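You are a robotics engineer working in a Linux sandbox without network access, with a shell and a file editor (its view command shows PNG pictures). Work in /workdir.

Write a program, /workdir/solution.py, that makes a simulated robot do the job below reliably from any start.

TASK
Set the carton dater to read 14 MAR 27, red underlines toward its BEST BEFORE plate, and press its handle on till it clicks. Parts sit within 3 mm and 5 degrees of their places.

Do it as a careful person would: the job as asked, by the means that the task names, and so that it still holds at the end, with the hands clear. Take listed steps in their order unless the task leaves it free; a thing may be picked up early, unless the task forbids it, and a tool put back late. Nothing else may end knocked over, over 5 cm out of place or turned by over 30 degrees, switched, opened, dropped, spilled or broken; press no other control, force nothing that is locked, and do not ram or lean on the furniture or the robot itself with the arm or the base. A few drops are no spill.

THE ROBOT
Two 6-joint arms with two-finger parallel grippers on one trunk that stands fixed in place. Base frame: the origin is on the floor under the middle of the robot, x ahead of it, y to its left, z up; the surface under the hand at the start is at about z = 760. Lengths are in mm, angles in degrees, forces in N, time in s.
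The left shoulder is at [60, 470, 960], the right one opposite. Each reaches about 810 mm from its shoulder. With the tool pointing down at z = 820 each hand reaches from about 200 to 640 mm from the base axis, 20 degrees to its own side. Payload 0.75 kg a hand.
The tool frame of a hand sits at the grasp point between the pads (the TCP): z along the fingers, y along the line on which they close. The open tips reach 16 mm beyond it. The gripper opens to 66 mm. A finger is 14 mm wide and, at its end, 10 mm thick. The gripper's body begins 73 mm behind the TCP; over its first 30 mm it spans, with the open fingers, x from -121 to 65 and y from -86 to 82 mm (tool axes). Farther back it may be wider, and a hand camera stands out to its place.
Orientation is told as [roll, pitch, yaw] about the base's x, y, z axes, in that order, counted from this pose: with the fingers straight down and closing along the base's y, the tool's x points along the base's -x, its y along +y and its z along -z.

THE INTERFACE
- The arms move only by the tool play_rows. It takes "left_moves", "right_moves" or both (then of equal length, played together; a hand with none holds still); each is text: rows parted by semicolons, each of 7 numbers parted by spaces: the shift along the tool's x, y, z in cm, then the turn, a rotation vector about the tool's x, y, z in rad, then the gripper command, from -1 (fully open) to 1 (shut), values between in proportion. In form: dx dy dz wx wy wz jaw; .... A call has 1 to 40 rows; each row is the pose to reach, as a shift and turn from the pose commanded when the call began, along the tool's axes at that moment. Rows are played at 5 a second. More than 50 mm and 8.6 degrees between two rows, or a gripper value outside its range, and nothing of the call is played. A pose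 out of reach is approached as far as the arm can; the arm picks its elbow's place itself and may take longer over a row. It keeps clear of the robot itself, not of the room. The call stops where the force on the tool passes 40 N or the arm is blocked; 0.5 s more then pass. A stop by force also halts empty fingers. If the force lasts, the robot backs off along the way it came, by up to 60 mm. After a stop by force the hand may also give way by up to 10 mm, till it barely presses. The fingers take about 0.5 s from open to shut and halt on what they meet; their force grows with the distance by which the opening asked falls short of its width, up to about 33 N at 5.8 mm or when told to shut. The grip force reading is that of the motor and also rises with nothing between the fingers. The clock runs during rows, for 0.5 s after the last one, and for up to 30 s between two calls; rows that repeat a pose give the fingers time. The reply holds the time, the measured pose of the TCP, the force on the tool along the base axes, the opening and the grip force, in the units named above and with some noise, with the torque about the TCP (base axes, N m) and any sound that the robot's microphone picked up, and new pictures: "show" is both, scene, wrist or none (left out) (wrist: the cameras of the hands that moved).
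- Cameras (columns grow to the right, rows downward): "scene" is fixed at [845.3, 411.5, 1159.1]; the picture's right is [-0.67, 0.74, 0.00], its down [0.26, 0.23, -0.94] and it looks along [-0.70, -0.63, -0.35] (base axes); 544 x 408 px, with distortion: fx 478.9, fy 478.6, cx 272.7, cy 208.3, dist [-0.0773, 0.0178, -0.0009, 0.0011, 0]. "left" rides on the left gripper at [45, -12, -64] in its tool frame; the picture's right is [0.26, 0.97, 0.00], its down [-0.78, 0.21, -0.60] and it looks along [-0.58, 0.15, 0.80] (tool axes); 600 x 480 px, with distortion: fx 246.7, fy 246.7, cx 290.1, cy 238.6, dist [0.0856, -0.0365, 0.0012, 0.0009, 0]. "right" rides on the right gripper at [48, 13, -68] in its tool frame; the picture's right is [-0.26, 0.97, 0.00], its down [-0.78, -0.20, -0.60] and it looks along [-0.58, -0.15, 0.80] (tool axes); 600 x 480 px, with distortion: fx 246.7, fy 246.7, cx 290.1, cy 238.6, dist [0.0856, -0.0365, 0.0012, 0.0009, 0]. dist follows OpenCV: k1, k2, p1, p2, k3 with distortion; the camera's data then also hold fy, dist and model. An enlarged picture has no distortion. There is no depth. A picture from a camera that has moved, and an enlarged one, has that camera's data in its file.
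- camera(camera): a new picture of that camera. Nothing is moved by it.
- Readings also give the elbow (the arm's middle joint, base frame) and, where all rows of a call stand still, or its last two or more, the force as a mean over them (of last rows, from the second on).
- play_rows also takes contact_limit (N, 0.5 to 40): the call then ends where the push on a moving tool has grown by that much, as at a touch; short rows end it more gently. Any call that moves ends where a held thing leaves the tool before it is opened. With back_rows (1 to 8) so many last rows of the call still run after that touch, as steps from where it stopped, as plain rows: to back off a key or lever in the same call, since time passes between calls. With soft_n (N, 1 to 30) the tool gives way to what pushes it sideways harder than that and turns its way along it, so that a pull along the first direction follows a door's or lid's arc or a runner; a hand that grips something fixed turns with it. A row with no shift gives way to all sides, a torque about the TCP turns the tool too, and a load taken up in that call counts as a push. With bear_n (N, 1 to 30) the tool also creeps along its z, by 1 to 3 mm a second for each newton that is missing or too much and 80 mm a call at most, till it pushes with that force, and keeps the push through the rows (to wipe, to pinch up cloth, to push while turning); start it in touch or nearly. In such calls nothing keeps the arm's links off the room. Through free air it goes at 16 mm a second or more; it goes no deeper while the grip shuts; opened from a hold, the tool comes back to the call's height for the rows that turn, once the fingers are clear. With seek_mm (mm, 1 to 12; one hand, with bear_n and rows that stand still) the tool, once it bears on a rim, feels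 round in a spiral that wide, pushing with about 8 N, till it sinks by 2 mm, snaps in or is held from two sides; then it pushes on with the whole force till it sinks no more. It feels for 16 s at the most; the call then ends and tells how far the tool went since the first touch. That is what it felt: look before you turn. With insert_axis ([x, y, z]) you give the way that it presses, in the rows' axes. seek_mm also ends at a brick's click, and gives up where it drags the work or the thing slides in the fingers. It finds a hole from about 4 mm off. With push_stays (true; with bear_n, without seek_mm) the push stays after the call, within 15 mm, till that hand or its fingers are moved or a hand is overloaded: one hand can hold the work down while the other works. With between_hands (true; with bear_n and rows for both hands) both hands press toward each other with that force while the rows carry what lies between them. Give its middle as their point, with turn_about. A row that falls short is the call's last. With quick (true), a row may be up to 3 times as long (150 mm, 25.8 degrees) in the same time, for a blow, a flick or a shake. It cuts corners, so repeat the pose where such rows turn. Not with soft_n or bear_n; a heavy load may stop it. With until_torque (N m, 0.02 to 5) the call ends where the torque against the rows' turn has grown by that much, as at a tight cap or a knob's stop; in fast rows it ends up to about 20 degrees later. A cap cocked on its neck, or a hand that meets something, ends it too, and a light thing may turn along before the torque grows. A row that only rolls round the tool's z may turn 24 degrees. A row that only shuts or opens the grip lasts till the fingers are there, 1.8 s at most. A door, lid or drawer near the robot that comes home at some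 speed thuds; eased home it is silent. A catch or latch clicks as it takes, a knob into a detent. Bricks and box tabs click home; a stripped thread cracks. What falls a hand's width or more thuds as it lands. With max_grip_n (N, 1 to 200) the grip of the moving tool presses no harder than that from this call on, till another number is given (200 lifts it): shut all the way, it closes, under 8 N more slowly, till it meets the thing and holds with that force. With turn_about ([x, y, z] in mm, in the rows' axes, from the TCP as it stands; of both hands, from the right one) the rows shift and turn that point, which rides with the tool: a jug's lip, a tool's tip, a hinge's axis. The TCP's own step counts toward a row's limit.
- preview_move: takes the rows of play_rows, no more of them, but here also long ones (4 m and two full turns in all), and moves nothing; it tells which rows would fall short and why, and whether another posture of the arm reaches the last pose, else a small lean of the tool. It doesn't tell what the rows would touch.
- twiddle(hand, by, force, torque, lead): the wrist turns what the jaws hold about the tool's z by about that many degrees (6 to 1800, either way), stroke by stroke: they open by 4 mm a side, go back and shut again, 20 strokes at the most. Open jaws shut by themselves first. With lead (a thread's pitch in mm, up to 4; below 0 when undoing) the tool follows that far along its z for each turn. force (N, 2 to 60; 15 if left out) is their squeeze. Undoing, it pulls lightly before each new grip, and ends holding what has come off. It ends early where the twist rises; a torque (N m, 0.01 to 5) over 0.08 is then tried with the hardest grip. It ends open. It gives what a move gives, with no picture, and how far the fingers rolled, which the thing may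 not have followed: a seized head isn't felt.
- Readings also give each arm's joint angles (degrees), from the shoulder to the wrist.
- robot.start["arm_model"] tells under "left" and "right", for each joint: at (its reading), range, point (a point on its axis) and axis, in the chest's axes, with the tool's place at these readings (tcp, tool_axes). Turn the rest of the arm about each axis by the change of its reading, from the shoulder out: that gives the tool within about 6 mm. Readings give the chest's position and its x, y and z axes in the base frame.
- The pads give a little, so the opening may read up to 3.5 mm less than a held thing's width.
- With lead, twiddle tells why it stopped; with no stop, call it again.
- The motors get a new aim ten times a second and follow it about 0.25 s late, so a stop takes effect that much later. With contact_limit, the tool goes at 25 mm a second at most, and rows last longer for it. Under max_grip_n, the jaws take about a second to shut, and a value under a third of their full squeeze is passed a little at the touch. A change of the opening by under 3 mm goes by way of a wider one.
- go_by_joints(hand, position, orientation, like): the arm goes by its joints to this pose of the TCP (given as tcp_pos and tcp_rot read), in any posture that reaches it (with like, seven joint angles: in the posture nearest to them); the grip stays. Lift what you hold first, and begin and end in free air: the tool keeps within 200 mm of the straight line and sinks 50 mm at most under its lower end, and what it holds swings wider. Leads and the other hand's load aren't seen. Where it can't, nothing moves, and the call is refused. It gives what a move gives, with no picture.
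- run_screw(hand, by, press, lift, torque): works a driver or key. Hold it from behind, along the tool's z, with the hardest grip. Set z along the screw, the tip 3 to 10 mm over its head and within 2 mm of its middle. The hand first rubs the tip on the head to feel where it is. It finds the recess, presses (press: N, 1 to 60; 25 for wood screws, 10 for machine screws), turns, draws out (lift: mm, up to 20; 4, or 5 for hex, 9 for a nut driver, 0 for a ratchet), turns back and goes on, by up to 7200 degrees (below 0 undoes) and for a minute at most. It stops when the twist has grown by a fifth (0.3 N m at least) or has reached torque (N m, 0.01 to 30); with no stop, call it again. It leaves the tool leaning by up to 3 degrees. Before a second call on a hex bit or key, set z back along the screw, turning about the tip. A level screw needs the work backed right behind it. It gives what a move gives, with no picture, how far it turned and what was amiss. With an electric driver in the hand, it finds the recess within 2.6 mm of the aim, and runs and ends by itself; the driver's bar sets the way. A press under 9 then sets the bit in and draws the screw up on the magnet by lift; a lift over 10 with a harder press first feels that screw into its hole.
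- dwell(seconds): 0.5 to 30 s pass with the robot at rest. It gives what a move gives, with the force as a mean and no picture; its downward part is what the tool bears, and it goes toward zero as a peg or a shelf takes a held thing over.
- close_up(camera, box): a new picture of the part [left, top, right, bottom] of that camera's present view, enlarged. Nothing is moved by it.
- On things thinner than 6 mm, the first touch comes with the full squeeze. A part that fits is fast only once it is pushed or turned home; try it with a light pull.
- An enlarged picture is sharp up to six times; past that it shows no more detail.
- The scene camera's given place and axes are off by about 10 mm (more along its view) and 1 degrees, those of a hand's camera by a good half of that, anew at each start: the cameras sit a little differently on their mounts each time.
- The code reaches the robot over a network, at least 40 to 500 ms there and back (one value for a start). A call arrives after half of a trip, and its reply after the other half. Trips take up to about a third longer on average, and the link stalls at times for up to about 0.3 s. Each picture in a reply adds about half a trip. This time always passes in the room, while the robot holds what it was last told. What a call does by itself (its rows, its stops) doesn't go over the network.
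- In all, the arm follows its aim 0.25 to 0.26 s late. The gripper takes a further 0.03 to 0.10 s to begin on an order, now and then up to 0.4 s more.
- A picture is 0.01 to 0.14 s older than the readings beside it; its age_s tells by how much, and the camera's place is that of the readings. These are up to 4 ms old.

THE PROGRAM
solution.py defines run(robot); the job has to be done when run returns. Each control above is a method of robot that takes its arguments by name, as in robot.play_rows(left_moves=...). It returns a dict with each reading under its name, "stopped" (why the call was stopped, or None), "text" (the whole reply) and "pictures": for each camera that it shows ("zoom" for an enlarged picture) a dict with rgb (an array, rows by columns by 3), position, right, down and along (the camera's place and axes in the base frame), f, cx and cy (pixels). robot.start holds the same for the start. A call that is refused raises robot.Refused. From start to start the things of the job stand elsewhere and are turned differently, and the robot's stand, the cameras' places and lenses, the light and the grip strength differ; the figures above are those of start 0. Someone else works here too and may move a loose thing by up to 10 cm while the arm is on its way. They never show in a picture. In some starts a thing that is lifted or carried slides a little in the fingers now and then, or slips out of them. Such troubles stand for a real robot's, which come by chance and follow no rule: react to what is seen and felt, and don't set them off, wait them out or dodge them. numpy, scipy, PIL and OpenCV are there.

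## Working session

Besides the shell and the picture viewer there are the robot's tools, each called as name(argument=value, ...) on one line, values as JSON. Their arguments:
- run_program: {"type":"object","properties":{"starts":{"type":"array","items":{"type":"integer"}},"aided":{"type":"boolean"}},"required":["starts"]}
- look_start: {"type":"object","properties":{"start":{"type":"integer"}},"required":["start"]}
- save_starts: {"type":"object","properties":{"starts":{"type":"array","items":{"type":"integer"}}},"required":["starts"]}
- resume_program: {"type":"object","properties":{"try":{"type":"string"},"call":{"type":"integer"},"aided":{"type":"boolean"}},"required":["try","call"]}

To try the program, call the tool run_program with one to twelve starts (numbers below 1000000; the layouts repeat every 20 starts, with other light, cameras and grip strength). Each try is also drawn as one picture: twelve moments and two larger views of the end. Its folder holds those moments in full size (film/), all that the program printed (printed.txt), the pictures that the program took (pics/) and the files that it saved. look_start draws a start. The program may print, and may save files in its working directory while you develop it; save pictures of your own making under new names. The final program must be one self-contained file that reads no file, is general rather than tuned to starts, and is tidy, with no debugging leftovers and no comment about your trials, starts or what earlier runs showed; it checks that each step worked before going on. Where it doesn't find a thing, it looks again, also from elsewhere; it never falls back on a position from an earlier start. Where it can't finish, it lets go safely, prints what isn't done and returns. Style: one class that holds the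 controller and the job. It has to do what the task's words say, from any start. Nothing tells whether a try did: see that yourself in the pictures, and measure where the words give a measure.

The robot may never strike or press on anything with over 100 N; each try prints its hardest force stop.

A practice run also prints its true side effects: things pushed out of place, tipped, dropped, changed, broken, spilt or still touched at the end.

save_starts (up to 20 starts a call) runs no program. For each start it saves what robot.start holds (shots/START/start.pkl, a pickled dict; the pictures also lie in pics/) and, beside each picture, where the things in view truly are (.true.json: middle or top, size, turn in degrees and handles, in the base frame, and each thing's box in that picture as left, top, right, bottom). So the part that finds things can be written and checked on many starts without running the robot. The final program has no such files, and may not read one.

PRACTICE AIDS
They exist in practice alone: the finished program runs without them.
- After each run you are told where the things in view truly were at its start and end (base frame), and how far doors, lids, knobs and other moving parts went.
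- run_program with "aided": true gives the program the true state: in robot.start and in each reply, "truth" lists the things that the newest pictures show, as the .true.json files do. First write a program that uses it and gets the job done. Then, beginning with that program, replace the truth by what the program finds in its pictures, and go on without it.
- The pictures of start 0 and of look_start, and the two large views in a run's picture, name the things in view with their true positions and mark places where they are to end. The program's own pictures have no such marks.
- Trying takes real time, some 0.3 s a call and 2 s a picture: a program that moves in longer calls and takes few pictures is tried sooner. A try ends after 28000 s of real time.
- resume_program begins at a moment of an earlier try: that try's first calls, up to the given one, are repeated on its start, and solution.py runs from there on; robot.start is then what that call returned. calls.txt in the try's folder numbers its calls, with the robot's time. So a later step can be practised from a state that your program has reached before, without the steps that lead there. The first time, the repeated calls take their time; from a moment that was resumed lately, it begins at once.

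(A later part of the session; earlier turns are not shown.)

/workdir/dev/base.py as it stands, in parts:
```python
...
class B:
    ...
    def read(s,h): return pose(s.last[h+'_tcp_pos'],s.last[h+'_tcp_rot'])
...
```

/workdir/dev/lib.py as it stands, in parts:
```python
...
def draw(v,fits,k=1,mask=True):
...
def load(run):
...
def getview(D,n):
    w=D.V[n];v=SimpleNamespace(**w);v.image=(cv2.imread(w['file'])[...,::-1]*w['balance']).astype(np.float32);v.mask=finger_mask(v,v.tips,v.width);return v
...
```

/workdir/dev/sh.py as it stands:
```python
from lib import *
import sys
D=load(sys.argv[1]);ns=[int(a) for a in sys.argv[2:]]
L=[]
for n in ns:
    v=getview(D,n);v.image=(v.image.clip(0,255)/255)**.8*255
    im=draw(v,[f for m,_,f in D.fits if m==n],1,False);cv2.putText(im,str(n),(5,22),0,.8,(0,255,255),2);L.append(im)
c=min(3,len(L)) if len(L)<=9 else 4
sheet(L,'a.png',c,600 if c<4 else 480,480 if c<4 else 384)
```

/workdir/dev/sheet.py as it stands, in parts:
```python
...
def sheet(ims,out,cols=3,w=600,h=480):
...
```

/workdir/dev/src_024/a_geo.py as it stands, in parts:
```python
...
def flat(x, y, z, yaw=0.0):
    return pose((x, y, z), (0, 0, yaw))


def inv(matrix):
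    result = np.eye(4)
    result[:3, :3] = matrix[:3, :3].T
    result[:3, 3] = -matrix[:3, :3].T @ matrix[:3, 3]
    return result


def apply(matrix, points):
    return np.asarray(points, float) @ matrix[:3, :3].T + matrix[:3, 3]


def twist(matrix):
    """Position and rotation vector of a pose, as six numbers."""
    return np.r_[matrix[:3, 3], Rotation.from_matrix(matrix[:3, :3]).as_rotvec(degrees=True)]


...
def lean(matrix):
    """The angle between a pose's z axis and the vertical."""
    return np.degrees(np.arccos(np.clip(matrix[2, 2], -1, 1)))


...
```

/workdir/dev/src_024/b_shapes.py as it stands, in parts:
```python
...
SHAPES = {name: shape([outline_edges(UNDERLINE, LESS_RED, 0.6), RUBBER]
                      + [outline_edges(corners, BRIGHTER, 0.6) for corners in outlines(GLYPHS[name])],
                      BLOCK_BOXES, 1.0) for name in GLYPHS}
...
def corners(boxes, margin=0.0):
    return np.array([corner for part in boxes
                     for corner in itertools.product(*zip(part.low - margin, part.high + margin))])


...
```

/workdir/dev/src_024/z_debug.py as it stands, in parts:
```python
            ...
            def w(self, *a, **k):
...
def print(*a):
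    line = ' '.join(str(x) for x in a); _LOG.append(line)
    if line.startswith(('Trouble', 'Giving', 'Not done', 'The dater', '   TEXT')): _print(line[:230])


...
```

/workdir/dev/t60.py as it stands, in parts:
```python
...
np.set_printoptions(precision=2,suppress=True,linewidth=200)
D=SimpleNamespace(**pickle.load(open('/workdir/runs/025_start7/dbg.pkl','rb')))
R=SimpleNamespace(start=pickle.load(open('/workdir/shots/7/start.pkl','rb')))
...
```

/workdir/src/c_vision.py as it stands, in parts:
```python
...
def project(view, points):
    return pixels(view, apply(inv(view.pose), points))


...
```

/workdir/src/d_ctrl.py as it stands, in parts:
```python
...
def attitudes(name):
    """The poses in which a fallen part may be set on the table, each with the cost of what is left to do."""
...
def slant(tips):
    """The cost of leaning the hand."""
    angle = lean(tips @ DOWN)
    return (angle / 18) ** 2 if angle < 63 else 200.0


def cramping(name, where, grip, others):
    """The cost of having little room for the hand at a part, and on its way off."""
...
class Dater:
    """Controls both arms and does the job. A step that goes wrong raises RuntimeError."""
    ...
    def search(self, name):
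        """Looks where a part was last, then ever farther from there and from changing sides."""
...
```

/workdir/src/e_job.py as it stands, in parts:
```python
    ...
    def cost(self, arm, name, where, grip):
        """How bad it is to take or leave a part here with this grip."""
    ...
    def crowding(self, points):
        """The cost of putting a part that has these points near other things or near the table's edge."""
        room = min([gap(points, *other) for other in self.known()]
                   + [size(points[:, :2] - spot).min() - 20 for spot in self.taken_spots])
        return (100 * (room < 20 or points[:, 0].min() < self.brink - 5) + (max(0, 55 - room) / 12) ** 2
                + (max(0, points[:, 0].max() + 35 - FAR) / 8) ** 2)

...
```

```bash
cd /workdir; echo == 19; grep -v "^   \(mv\|nd\)" runs/026_start19/log.txt | awk '/injected slip of 2/,0' | grep -E ">> (take|seat|insert)|fallen 2|Trouble" | cut -c1-150; echo == 13;  grep -v "^   \(mv\|nd\)" runs/026_start13/log.txt | awk '/injected slip of handle/,0' | grep -E ">> (take|seat|insert)|fallen h|track h|Trouble" | cut -c1-170; echo == 18;  grep -v "^   \(mv\|nd\)" runs/026_start18/log.txt | awk '/injected slip of 1/,0' | grep -E ">> (take|seat|insert)|fallen 1|track|Trouble" | cut -c1-170 | head -20
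```

```text
== 19
Trouble: injected slip of 2 at [364.92  51.86 831.62]
  pic 82 fallen 2 score 0.89 n 372 lean 92 at [246.95 107.15 769.59]
728.6 >> take ['left', '2', array([  -3.  ,    0.  ,   -7.  , -127.28,    0.  ,  127.28])]
811.2 >> seat ['left', array([279.55, -20.  , 770.17, -83.23, -48.05, -95.75]), '.']
  pic 89 fallen 2 score 0.85 n 212 lean 90 at [279.41 -18.65 768.35]
835.3 >> take ['left', '2', array([   0.77,    0.  ,   -6.36,   -0.  , -130.  ,   -0.  ])]
905.7 >> seat ['left', array([279.55, -20.  , 770.17, -83.23, -48.05, -95.75]), '.']
  pic 96 fallen 2 score 0.85 n 212 lean 90 at [278.35 -18.55 768.12]
935.5 >> take ['left', '2', array([ -0.77,   0.  ,  -6.36, 163.14,  -0.  ,  76.07])]
1007.3 >> seat ['left', array([279.55, -20.  , 770.17, -42.64,  73.85,  49.05]), '.']
  pic 103 fallen 2 score 0.88 n 218 lean 90 at [278.07 -18.99 767.9 ]
1034.2 >> take ['left', '2', array([   0.77,    0.  ,   -6.36,   -0.  , -130.  ,   -0.  ])]
1105.1 >> seat ['left', array([279.55, -20.  , 770.17, -83.23, -48.05, -95.75]), '.']
  pic 110 fallen 2 score 0.86 n 213 lean 90 at [277.96 -19.19 767.96]
1130.7 >> take ['left', '2', array([ -0.77,   0.  ,  -6.36, 163.14,  -0.  ,  76.07])]
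1205.8 >> seat ['left', array([279.55, -20.  , 770.17, -42.64,  73.85,  49.05]), '.']
  pic 117 fallen 2 score 0.87 n 216 lean 90 at [277.64 -17.89 768.11]
1228.6 >> take ['left', '2', array([ -0.77,   0.  ,  -6.36, 163.14,  -0.  ,  76.07])]
1305.7 >> seat ['left', array([279.55, -20.  , 770.17, -42.64,  73.85,  49.05]), '.']
  pic 124 fallen 2 score 0.85 n 212 lean 90 at [277.58 -18.25 768.09]
1331.5 >> take ['left', '2', array([ -0.77,   0.  ,  -6.36, 163.14,  -0.  ,  76.07])]
Trouble: part 2 has slid too far for this place
1440.1 >> seat ['left', array([279.55, -20.  , 770.17, -42.64,  73.85,  49.05]), '.']
  pic 132 fallen 2 score 0.88 n 219 lean 90 at [277.65 -18.91 768.15]
1464.8 >> take ['left', '2', array([   0.77,    0.  ,   -6.36,   -0.  , -130.  ,   -0.  ])]
1543.7 >> seat ['left', array([279.55, -20.  , 770.17, -83.23, -48.05, -95.75]), '.']
  pic 139 fallen 2 score 0.81 n 213 lean 93 at [278.01 -20.1  768.66]
1569.3 >> take ['left', '2', array([ -0.77,   0.  ,  -6.36, 163.14,  -0.  ,  76.07])]
1651.2 >> seat ['left', array([279.55, -20.  , 770.17, -42.64,  73.85,  49.05]), '.']
  pic 146 fallen 2 score 0.88 n 219 lean 90 at [277.51 -18.67 768.2 ]
1675.5 >> take ['left', '2', array([   0.77,    0.  ,   -6.36,   -0.  , -130.  ,   -0.  ])]
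1753.2 >> seat ['left', array([279.55, -20.  , 770.17, -83.23, -48.05, -95.75]), '.']
  pic 153 fallen 2 score 0.85 n 212 lean 90 at [278.36 -19.45 768.1 ]
1785.9 >> take ['left', '2', array([ -0.77,   0.  ,  -6.36, 163.14,  -0.  ,  76.07])]
1850.8 >> seat ['left', array([279.55, -20.  , 770.17, -42.64,  73.85,  49.05]), '.']
  pic 160 fallen 2 score 0.84 n 209 lean 90 at [277.58 -18.64 768.16]
1873.3 >> take ['left', '2', array([ -0.77,   0.  ,  -6.36, 163.14,  -0.  ,  76.07])]
1944.4 >> seat ['left', array([279.55, -20.  , 770.17, -42.64,  73.85,  49.05]), '.']
  pic 167 fallen 2 score 0.88 n 218 lean 90 at [278.31 -18.65 768.12]
== 13
Trouble: injected slip of handle at [ 422.64 -272.96  821.54]
  pic 148 fallen handle score 0.92 n 533 lean 98 at [ 442.25 -225.9   770.88]
1543.5 >> take ['right', 'handle', array([ 49.  ,  -3.94, -30.31,  61.86,  61.86, -73.72])]
  pic 149 track handle score 0.88 n 432 moved [-1.3  -0.05 -1.51  0.04 -0.17  0.01] at [ 442.44 -227.87  771.05] 144.5 lean 98.2
  pic 150 track handle score 0.87 n 367 moved [-0.06 -0.15 -0.23  0.14 -0.05 -0.02] at [ 442.34 -228.11  770.93] 144.4 lean 98.3
  pic 151 track handle score 0.88 n 256 moved [-0.41  1.21 -0.25  0.02 -0.39 -0.65] at [ 442.73 -228.08  798.81] 144.3 lean 98.5
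  pic 152 track handle score 0.85 n 248 moved [-0.11 -0.19 -0.2  -0.03 -0.2   0.27] at [ 384.78 -242.48  833.28] -120.3 lean 98.9
1589.4 >> seat ['right', array([ 385.08, -240.  ,  768.23,   57.12,  -98.94,  -84.5 ]), '.']
  pic 154 fallen handle score 0.93 n 527 lean 98 at [ 383.86 -237.97  770.9 ]
1614.0 >> take ['right', 'handle', array([ 49.  ,   3.8 , -35.24, -82.32,  82.32,  59.81])]
  pic 155 track handle score 0.79 n 386 moved [-2.39  0.7  -2.03 -1.17 -0.01 -0.52] at [ 384.48 -241.09  770.49] 60.0 lean 99.4
  pic 156 track handle score 0.56 n 291 moved [ 0.27  4.02 -0.29 -1.51  0.11 -1.58] at [ 385.46 -241.31  766.58] 60.2 lean 100.9
  pic 157 track handle score 0.67 n 253 moved [0.44 1.71 2.69 1.89 0.38 0.54] at [ 385.19 -240.12  798.16] 59.5 lean 98.7
  pic 158 track handle score 0.66 n 246 moved [-0.12  1.02 -0.08 -0.84  0.05 -0.53] at [ 385.8  -240.99  862.52] 89.4 lean 73.6
Trouble: the place on the table is taken
  pic 160 track handle score 0.64 n 242 moved [ 0.03  0.17  0.02  0.02  0.01 -0.25] at [ 364.48 -240.22  834.3 ] 89.8 lean 98.9
Trouble: part handle has slid too far for this place
  pic 161 track handle score 0.69 n 258 moved [-0.07 -0.86 -0.06  0.13 -0.1   0.49] at [ 425.39 -240.68  860.04] -90.3 lean 73.8
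Trouble: the place on the table is taken
  pic 163 track handle score 0.67 n 271 moved [ 0.15  0.82  0.16  0.39  0.07 -0.68] at [ 446.13 -239.43  860.66] -90.6 lean 73.3
Trouble: the place on the table is taken
  pic 165 track handle score 0.68 n 254 moved [-0.11 -0.76 -0.19 -0.37 -0.13  0.4 ] at [ 385.6  -241.33  863.16] 89.8 lean 73.8
Trouble: the place on the table is taken
  pic 167 track handle score 0.66 n 260 moved [ 0.45  0.75  0.26  0.68  0.24 -0.34] at [ 384.61 -240.28  833.96] 89.8 lean 98.2
Trouble: part handle has slid too far for this place
  pic 168 track handle score 0.64 n 246 moved [-0.33  0.63 -0.13 -0.8  -0.09 -0.4 ] at [ 383.65 -242.03  860.95] 89.5 lean 73.7
Trouble: the place on the table is taken
  pic 170 track handle score 0.66 n 261 moved [ 0.22 -0.5   0.14  0.77  0.06  0.22] at [ 384.45 -241.9   861.04] 89.5 lean 72.7
Trouble: the place on the table is taken
  pic 172 track handle score 0.73 n 277 moved [ 0.52 -1.12 -0.27 -0.49 -0.06 -0.77] at [ 387.16 -239.12  863.94] 89.0 lean 73.6
Trouble: the place on the table is taken
  pic 174 track handle score 0.73 n 278 moved [ 0.05 -0.04 -0.   -0.06  0.   -0.12] at [ 384.84 -238.46  836.53] 90.0 lean 99.2
1828.7 >> seat ['right', array([ 385.08, -240.  ,  768.23,  -75.86,  -75.86,   64.79]), '.']
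  pic 176 fallen handle score 0.89 n 516 lean 99 at [ 385.03 -239.07  769.78]
1858.0 >> take ['right', 'handle', array([ 49.  ,   3.8 , -35.24, -82.32,  82.32,  59.81])]
  pic 177 track handle score 0.78 n 381 moved [-2.65 -0.6  -0.62 -0.84  0.19  0.07] at [ 385.56 -241.72  770.45] 90.0 lean 99.5
  pic 178 track handle score 0.71 n 325 moved [-0.41  0.09 -0.46 -0.12 -0.02 -0.13] at [ 386.03 -242.14  770.44] 90.1 lean 99.6
  pic 179 track handle score 0.63 n 203 moved [0.37 0.52 0.86 0.57 0.35 0.18] at [ 385.4  -241.51  797.91] 89.7 lean 98.7
  pic 180 track handle score 0.63 n 204 moved [ 0.11  0.22  0.08  0.04  0.09 -0.17] at [ 382.82 -239.56  833.65] 89.8 lean 98.6
1918.1 >> seat ['right', array([ 385.08, -240.  ,  768.23,  -75.86,  -75.86,   64.79]), '.']
  pic 182 fallen handle score 0.90 n 519 lean 99 at [ 384.83 -238.87  769.6 ]
1944.0 >> take ['right', 'handle', array([ 49.  ,   3.8 , -35.24, -82.32,  82.32,  59.81])]
  pic 183 track handle score 0.77 n 366 moved [-2.83 -0.62 -0.97 -0.79  0.17 -0.07] at [ 385.72 -241.69  770.34] 90.5 lean 99.5
  pic 184 track handle score 0.61 n 279 moved [-0.4  -0.09 -0.07 -0.65  0.01 -0.15] at [ 385.78 -242.09  770.44] 90.5 lean 100.1
  pic 185 track handle score 0.54 n 197 moved [-0.04  2.75 -0.05 -1.44  0.4  -0.01] at [ 385.47 -245.03  795.9 ] 90.5 lean 101.0
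  pic 186 track handle score 0.61 n 219 moved [-0.36 -1.04 -0.16 -0.85  0.4   0.53] at [ 385.58 -241.43  836.12] 89.5 lean 99.6
2009.0 >> seat ['right', array([ 385.08, -240.  ,  768.23,  -75.86,  -75.86,   64.79]), '.']
  pic 188 fallen handle score 0.90 n 517 lean 99 at [ 383.74 -236.77  769.58]
2032.9 >> take ['right', 'handle', array([ 49.  ,   3.8 , -35.24, -82.32,  82.32,  59.81])]
  pic 189 track handle score 0.81 n 392 moved [-2.77 -0.5  -1.12 -0.89  0.19  0.17] at [ 384.77 -239.55  770.36] 90.6 lean 99.5
  pic 190 track handle score 0.52 n 264 moved [ 0.49  4.77 -0.44 -1.81  0.15 -2.24] at [ 385.99 -239.02  765.73] 90.8 lean 101.3
  pic 191 track handle score 0.74 n 273 moved [1.05 1.16 3.55 1.92 0.58 0.35] at [ 384.7  -239.14  799.14] 89.8 lean 99.5
Trouble: there is no free place for part handle
Trouble: there is no free place for part handle
== 18
Trouble: injected slip of 1 at [332.85 224.09 790.53]
  pic 114 track 9 score 0.99 n 270 moved [-0.47 -0.42  1.22  0.   -0.01  0.01] at [357.9  149.07 797.22] -108.3 lean 0.0
  pic 114 track 3 score 0.95 n 258 moved [-0.61 -0.08  0.98  0.06 -0.02  0.48] at [285.17 127.72 796.98] -108.2 lean 0.1
  pic 114 track MAY score 0.97 n 262 moved [-0.36 -0.11  1.32 -0.05  0.08  0.09] at [310.93 207.39 797.32] -109.4 lean 0.1
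  pic 115 fallen 1 None
  pic 116 fallen 1 score 0.80 n 238 lean 179 at [364.29 345.43 762.94]
1024.4 >> take ['left', '1', array([  0.  ,   1.5 ,  -4.4 , -23.51,  23.51,  87.75])]
  pic 117 track 1 score 0.84 n 183 moved [-1.01  0.06  2.96 -0.49 -0.32 -0.81] at [363.35 345.75 759.98] -19.3 lean 179.8
  pic 118 track 1 score 0.90 n 198 moved [ 0.23 -0.05 -0.17  0.09 -0.02 -0.07] at [363.58 345.72 760.15] -19.3 lean 179.7
  pic 119 track 1 score 0.87 n 148 moved [-0.11  0.04 -1.27  0.05 -0.05 -0.23] at [363.98 346.89 789.04] -18.4 lean 179.1
Trouble: there is no free place for part 1
Trouble: there is no free place for part 1
Trouble: there is no free place for part 1
Trouble: there is no free place for part 1
Trouble: there is no free place for part 1
Trouble: there is no free place for part 1
Trouble: there is no free place for part 1
Trouble: there is no free place for part 1
Trouble: there is no free place for part 1
Trouble: there is no free place for part 1
```

```bash
cd /workdir/dev; python sh.py 026_start13 156 158 159 162 164 166 169 173 175; cp a.png b.png; python sh.py 026_start19 82 89 90 91 92 93 96 97 98
```

```text
(no output)
```

View /workdir/dev/b.png

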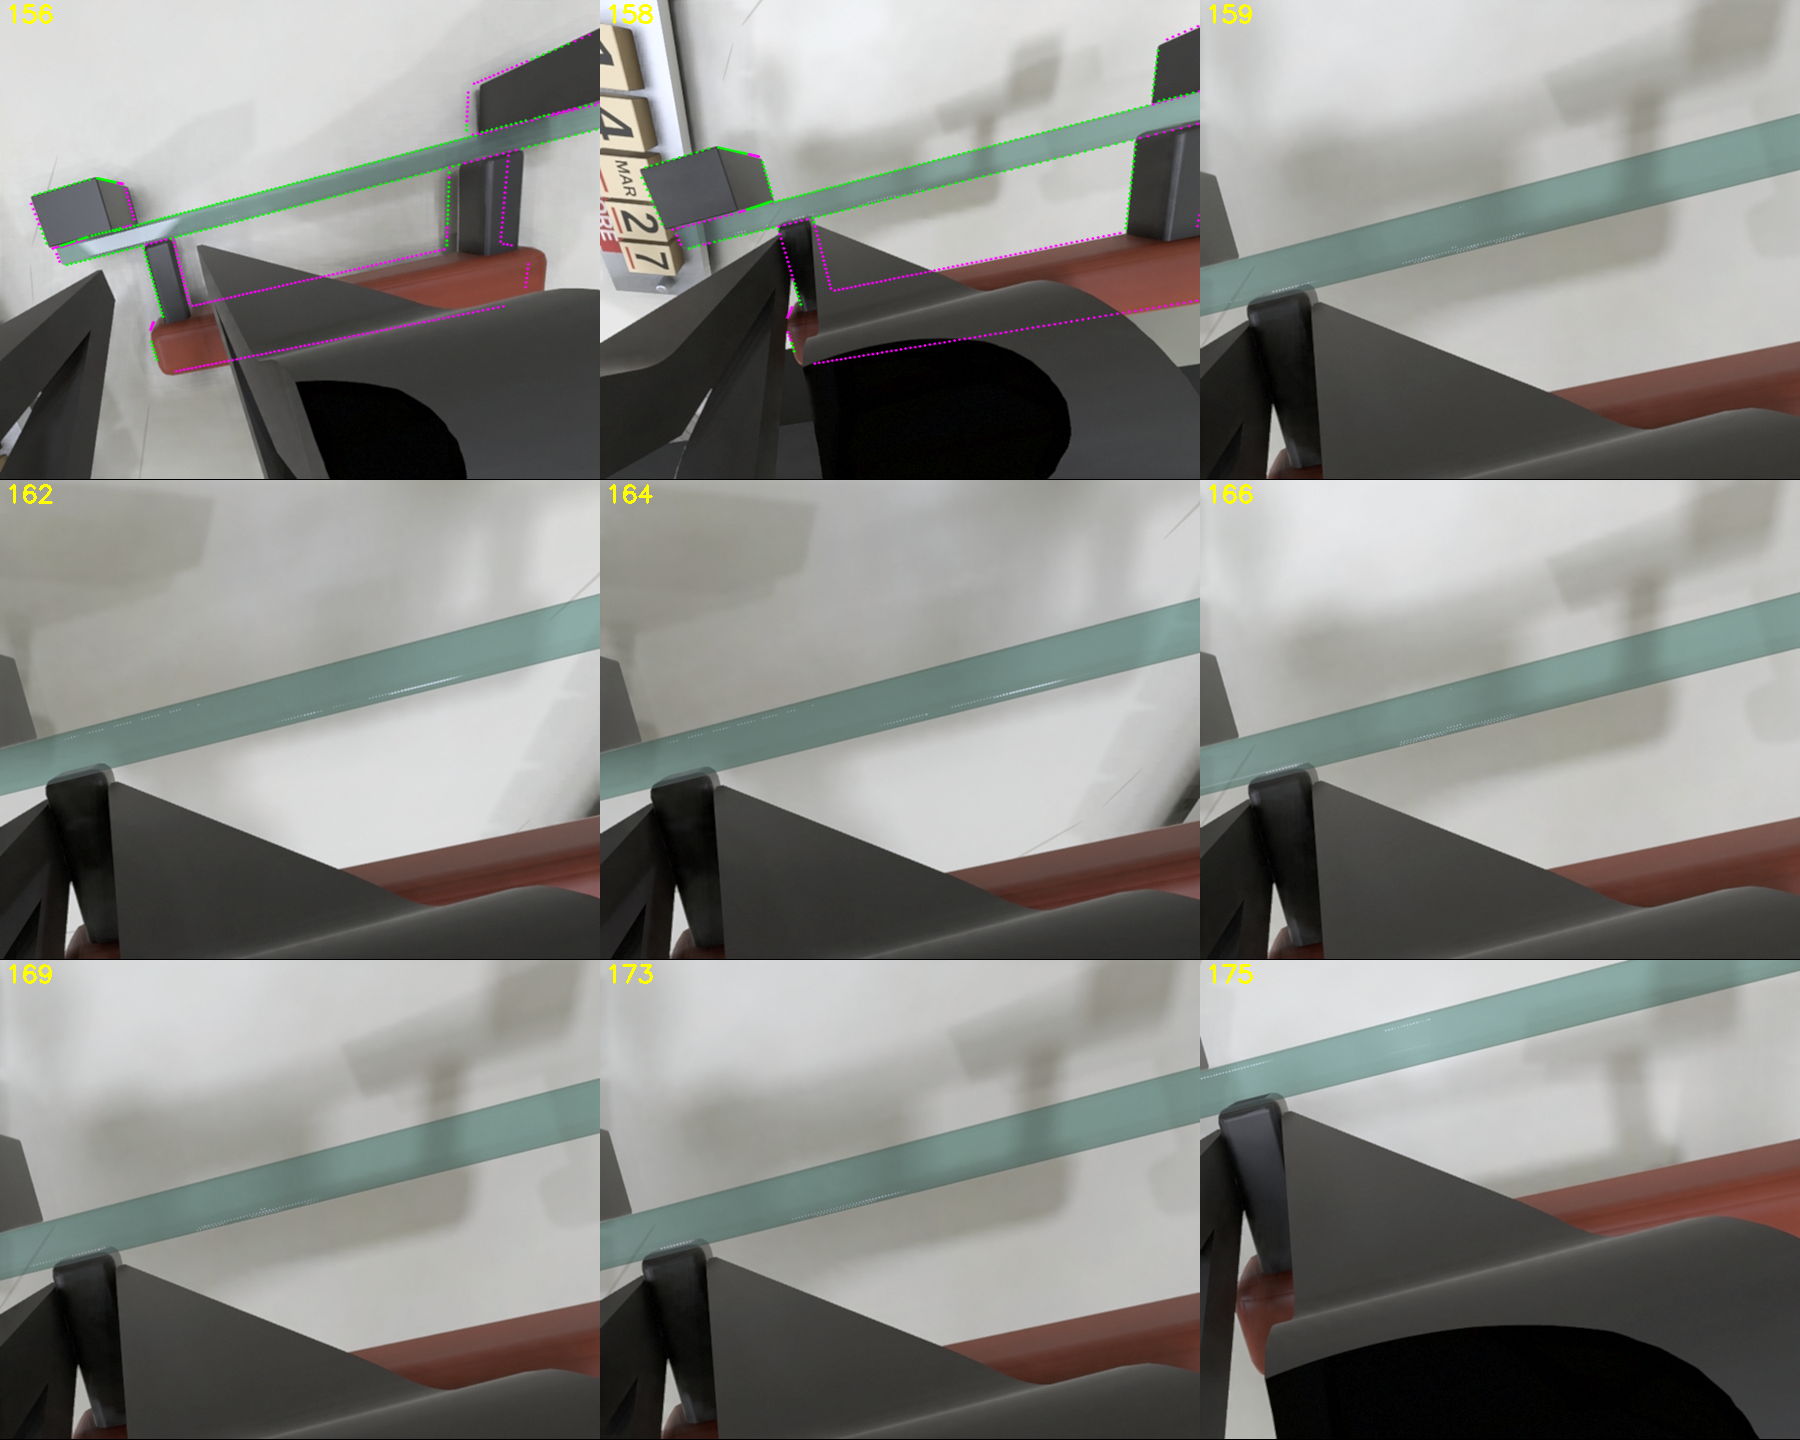

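View /workdir/dev/a.png

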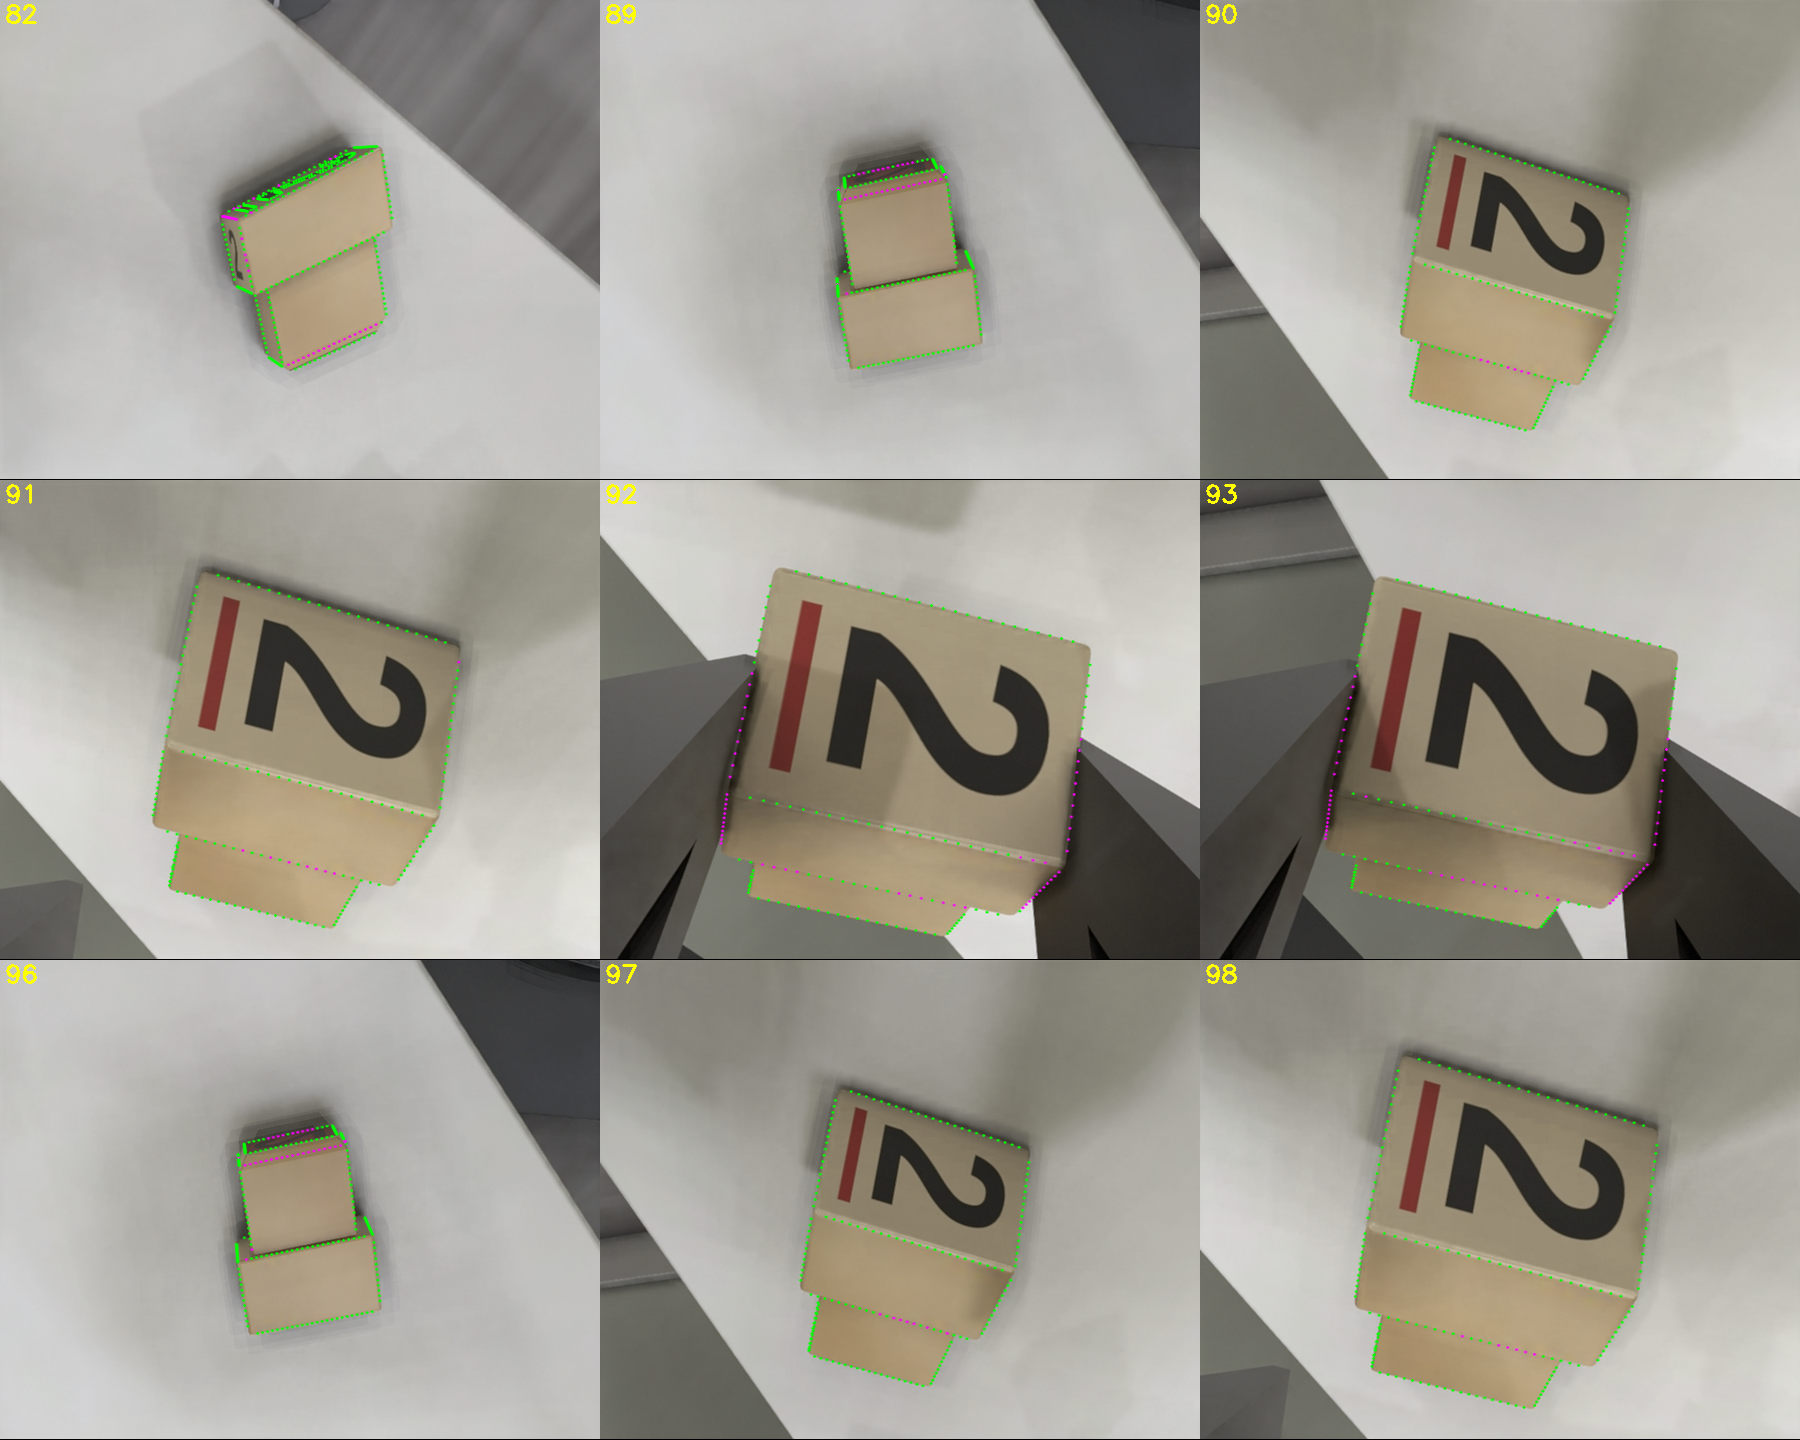

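```bash
cd /workdir/dev; grep offsets ../runs/026_start13/log.txt ../runs/026_start19/log.txt ../runs/026_start18/log.txt; python - <<'E'
from lib import *
L=[]
for run,ns in (('026_start13',(156,158,159,4,100)),('026_start13',(1,)),('026_start2',(1,4)),('025_start7',(166,))):
    D=load(run)
    for n in ns:
        v=getview(D,n);v.image=(v.image.clip(0,255)/255)**.6*255
        im=draw(v,[],1,False)
        cv2.drawContours(im,cv2.findContours((v.mask>0).astype(np.uint8),cv2.RETR_LIST,cv2.CHAIN_APPROX_NONE)[0],-1,(0,255,255),1)
        cv2.putText(im,run+' '+str(n),(5,22),0,.8,(0,255,255),2);L.append(im)
sheet(L,'a.png',3,600,480)
E
```

```text
../runs/026_start13/log.txt:left offsets [ 0.06  0.07 -0.02  0.91  0.01  0.26] mount [-0.48 -0.28 -0.05] cam [ 40.77  -7.77 -78.98] bal [0.92 0.98 1.11]
../runs/026_start13/log.txt:right offsets [-0.31 -0.23 -0.18  2.09 -1.04 -2.37] mount [ 0.12 -0.67 -0.04] cam [ 37.98  17.44 -78.02] bal [0.95 0.98 1.07]
../runs/026_start19/log.txt:left offsets [ 1.06 -0.28 -0.01 -2.85  0.78  1.31] mount [-1.03 -0.2  -0.07] cam [ 41.62  -8.78 -86.26] bal [0.95 0.99 1.07]
../runs/026_start19/log.txt:right offsets [ 0.32 -0.3   0.12 -0.48  0.51 -0.49] mount [0.26 0.27 0.08] cam [ 38.48   8.9  -83.42] bal [1.   0.98 1.02]
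../runs/026_start18/log.txt:left offsets [ 0.42 -0.47  0.54 -0.36  2.13 -0.  ] mount [0.32 0.69 0.04] cam [ 45.93 -11.82 -84.56] bal [0.96 0.99 1.06]
../runs/026_start18/log.txt:right offsets [ 0.02  0.03 -0.38  0.75  1.47 -0.17] mount [-0.2   0.61 -0.02] cam [ 37.74   6.45 -68.94] bal [0.94 0.99 1.09]
```

View /workdir/dev/a.png

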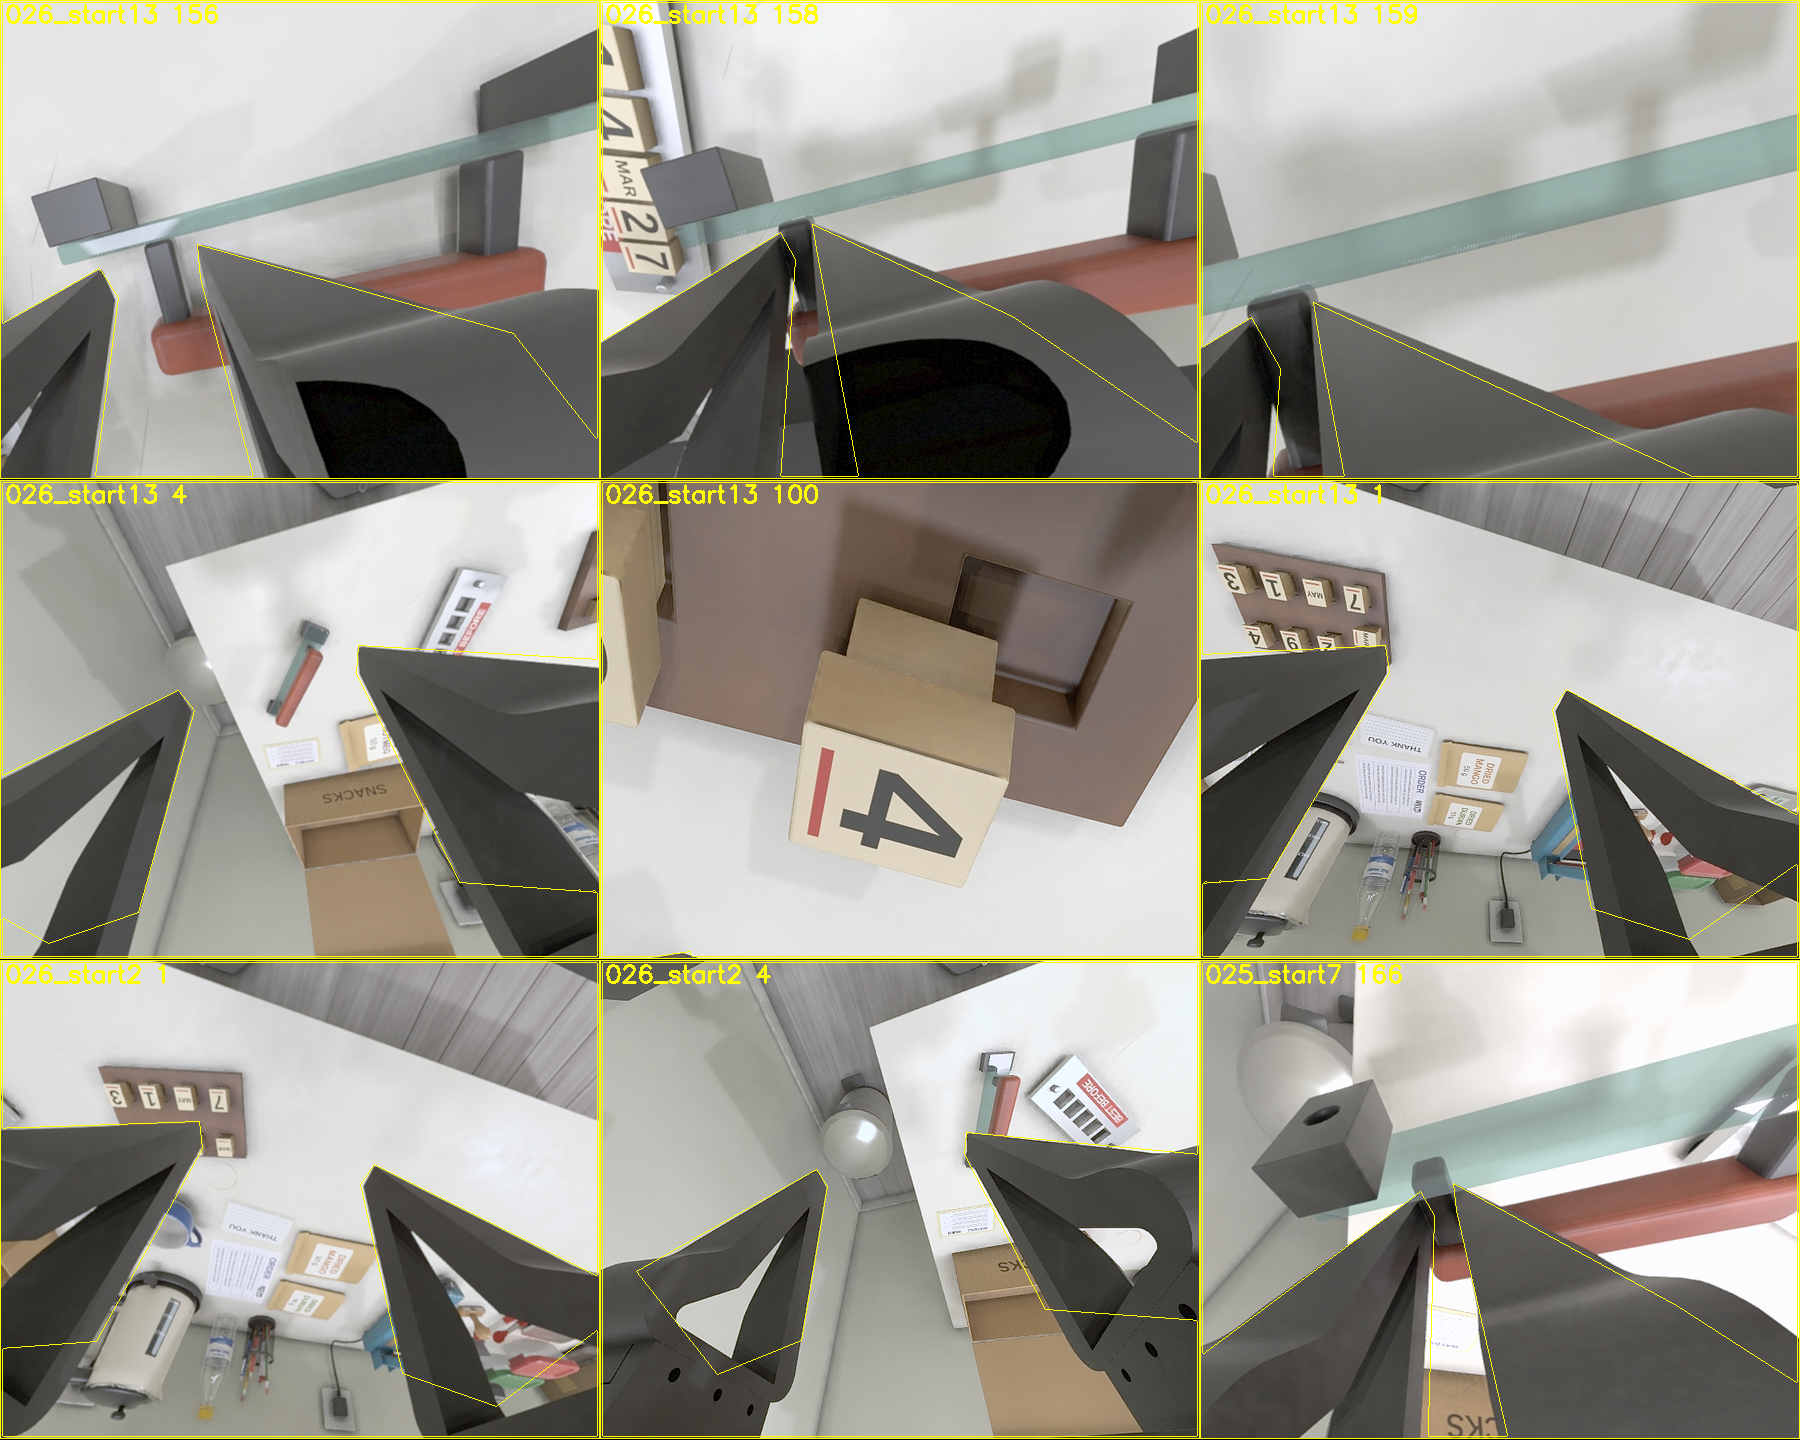

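```bash
cd /workdir/dev; cat > t63.py <<'E'
from lib import *
obs=[('026_start13',158,(430,282)),('026_start13',156,(590,290)),('025_start7',166,(480,320)),('026_start13',159,(550,408))]
V=[(getview(load(r),n),u) for r,n,u in obs]
def res(p): return np.concatenate([project(v,apply(v.tips,(p[0],p[1]+v.width/2,p[2])))-u for v,u in V])
s=least_squares(res,(20,15,-55));print(s.x,s.fun)
E
python t63.py
cat > t64.py <<'E'
import pickle,glob,re,time,sys
exec(''.join(open('/workdir/src/'+f).read() for f in('a_geo.py','b_shapes.py','c_vision.py','d_ctrl.py','e_job.py')))
np.set_printoptions(precision=2,suppress=True,linewidth=200)
def state(run,n,fitted):
    D=SimpleNamespace(**pickle.load(open(f'/workdir/runs/{run}/dbg.pkl','rb')))
    d=Dater(SimpleNamespace(start=pickle.load(open('/workdir/shots/7/start.pkl','rb'))))
    log=open(f'/workdir/runs/{run}/log.txt').read()
    for a in d.arms: a.offsets=np.array(re.search(a.hand+r' offsets \[([^\]]*)\]',log).group(1).split(),float)
    V={v['n']:v for v in D.views};v=V[n];d.things=dict(v['things']);d.fitted=list(fitted)
    first=next(w for w in D.views if '3' in w['things'] or 'MAR' in w['things'])['things']
    d.brink=min(apply(first[k],corners(SHAPES[k].boxes))[:,0].min() for k in ('frame','case','handle') if k in first)
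    arm=d.arms[v['hand']=='right'];arm.holds=v['holds'];arm.hold=v['hold'];arm.righting=True
    return d,arm
if __name__=='__main__':
    d,arm=state('026_start19',92,['4','MAR']);print(d.brink,{k:w[:3,3] for k,w in d.things.items()},twist(inv(arm.hold)))
    name=arm.holds;g=inv(arm.hold)
    for att,left in attitudes(name):
        L=[]
        if slant(att@g)>=100: continue
        for x in np.arange(d.brink+15,460,20):
            for y in range(-400,401,20):
                for yaw in range(0,360,30):
                    p=flat(x,y,0,yaw)@att;c=d.cost(arm,name,p,g)
                    if c<100: L.append((c+d.crowding(apply(p,corners(SHAPES[name].boxes))),c,x,y,yaw))
        print('lean',round(lean(att)),left,'slant',round(slant(att@g),1),'bare',round(cramping(name,att,g,[]),1),len(L),np.array(sorted(L)[:4]))
E
python t64.py
```

```text
[ 23.79  24.42 -61.13] [  5.91  -1.17 -16.25  -5.36  32.1    4.58  -8.83   1.5 ]
242.707566707747 {'frame': array([379.66,   4.72, 777.67]), 'case': array([357.58, 242.18, 747.57]), 'handle': array([ 292.89, -180.92,  824.09]), '7': array([336.48, 317.39, 797.47]), '3': array([307.48, 194.63, 796.31]), '9': array([378.32, 221.83, 796.77]), 'MAY': array([326.88, 276.53, 797.29]), '1': array([381.38,  66.61, 760.29])} [   0.41    0.     -6.26   -0.   -128.3    -0.  ]
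lean 0 0 slant 8.2 bare 570.1 0 []
lean 10 2 slant 8.5 bare 1311.8 0 []
lean 10 2 slant 11.7 bare 2204.8 0 []
lean 10 2 slant 8.5 bare 1264.0 0 []
lean 10 2 slant 5.4 bare 110.7 0 []
lean 82 45.0 slant 2.8 bare 0.0 1055 [[  2.83   2.83 337.71 400.    60.  ]
 [  2.83   2.83 357.71 400.    60.  ]
 [  2.83   2.83 377.71 400.    60.  ]
 [  2.83   2.83 377.71 400.    90.  ]]
lean 105 45.0 slant 8.8 bare 118.6 0 []
```

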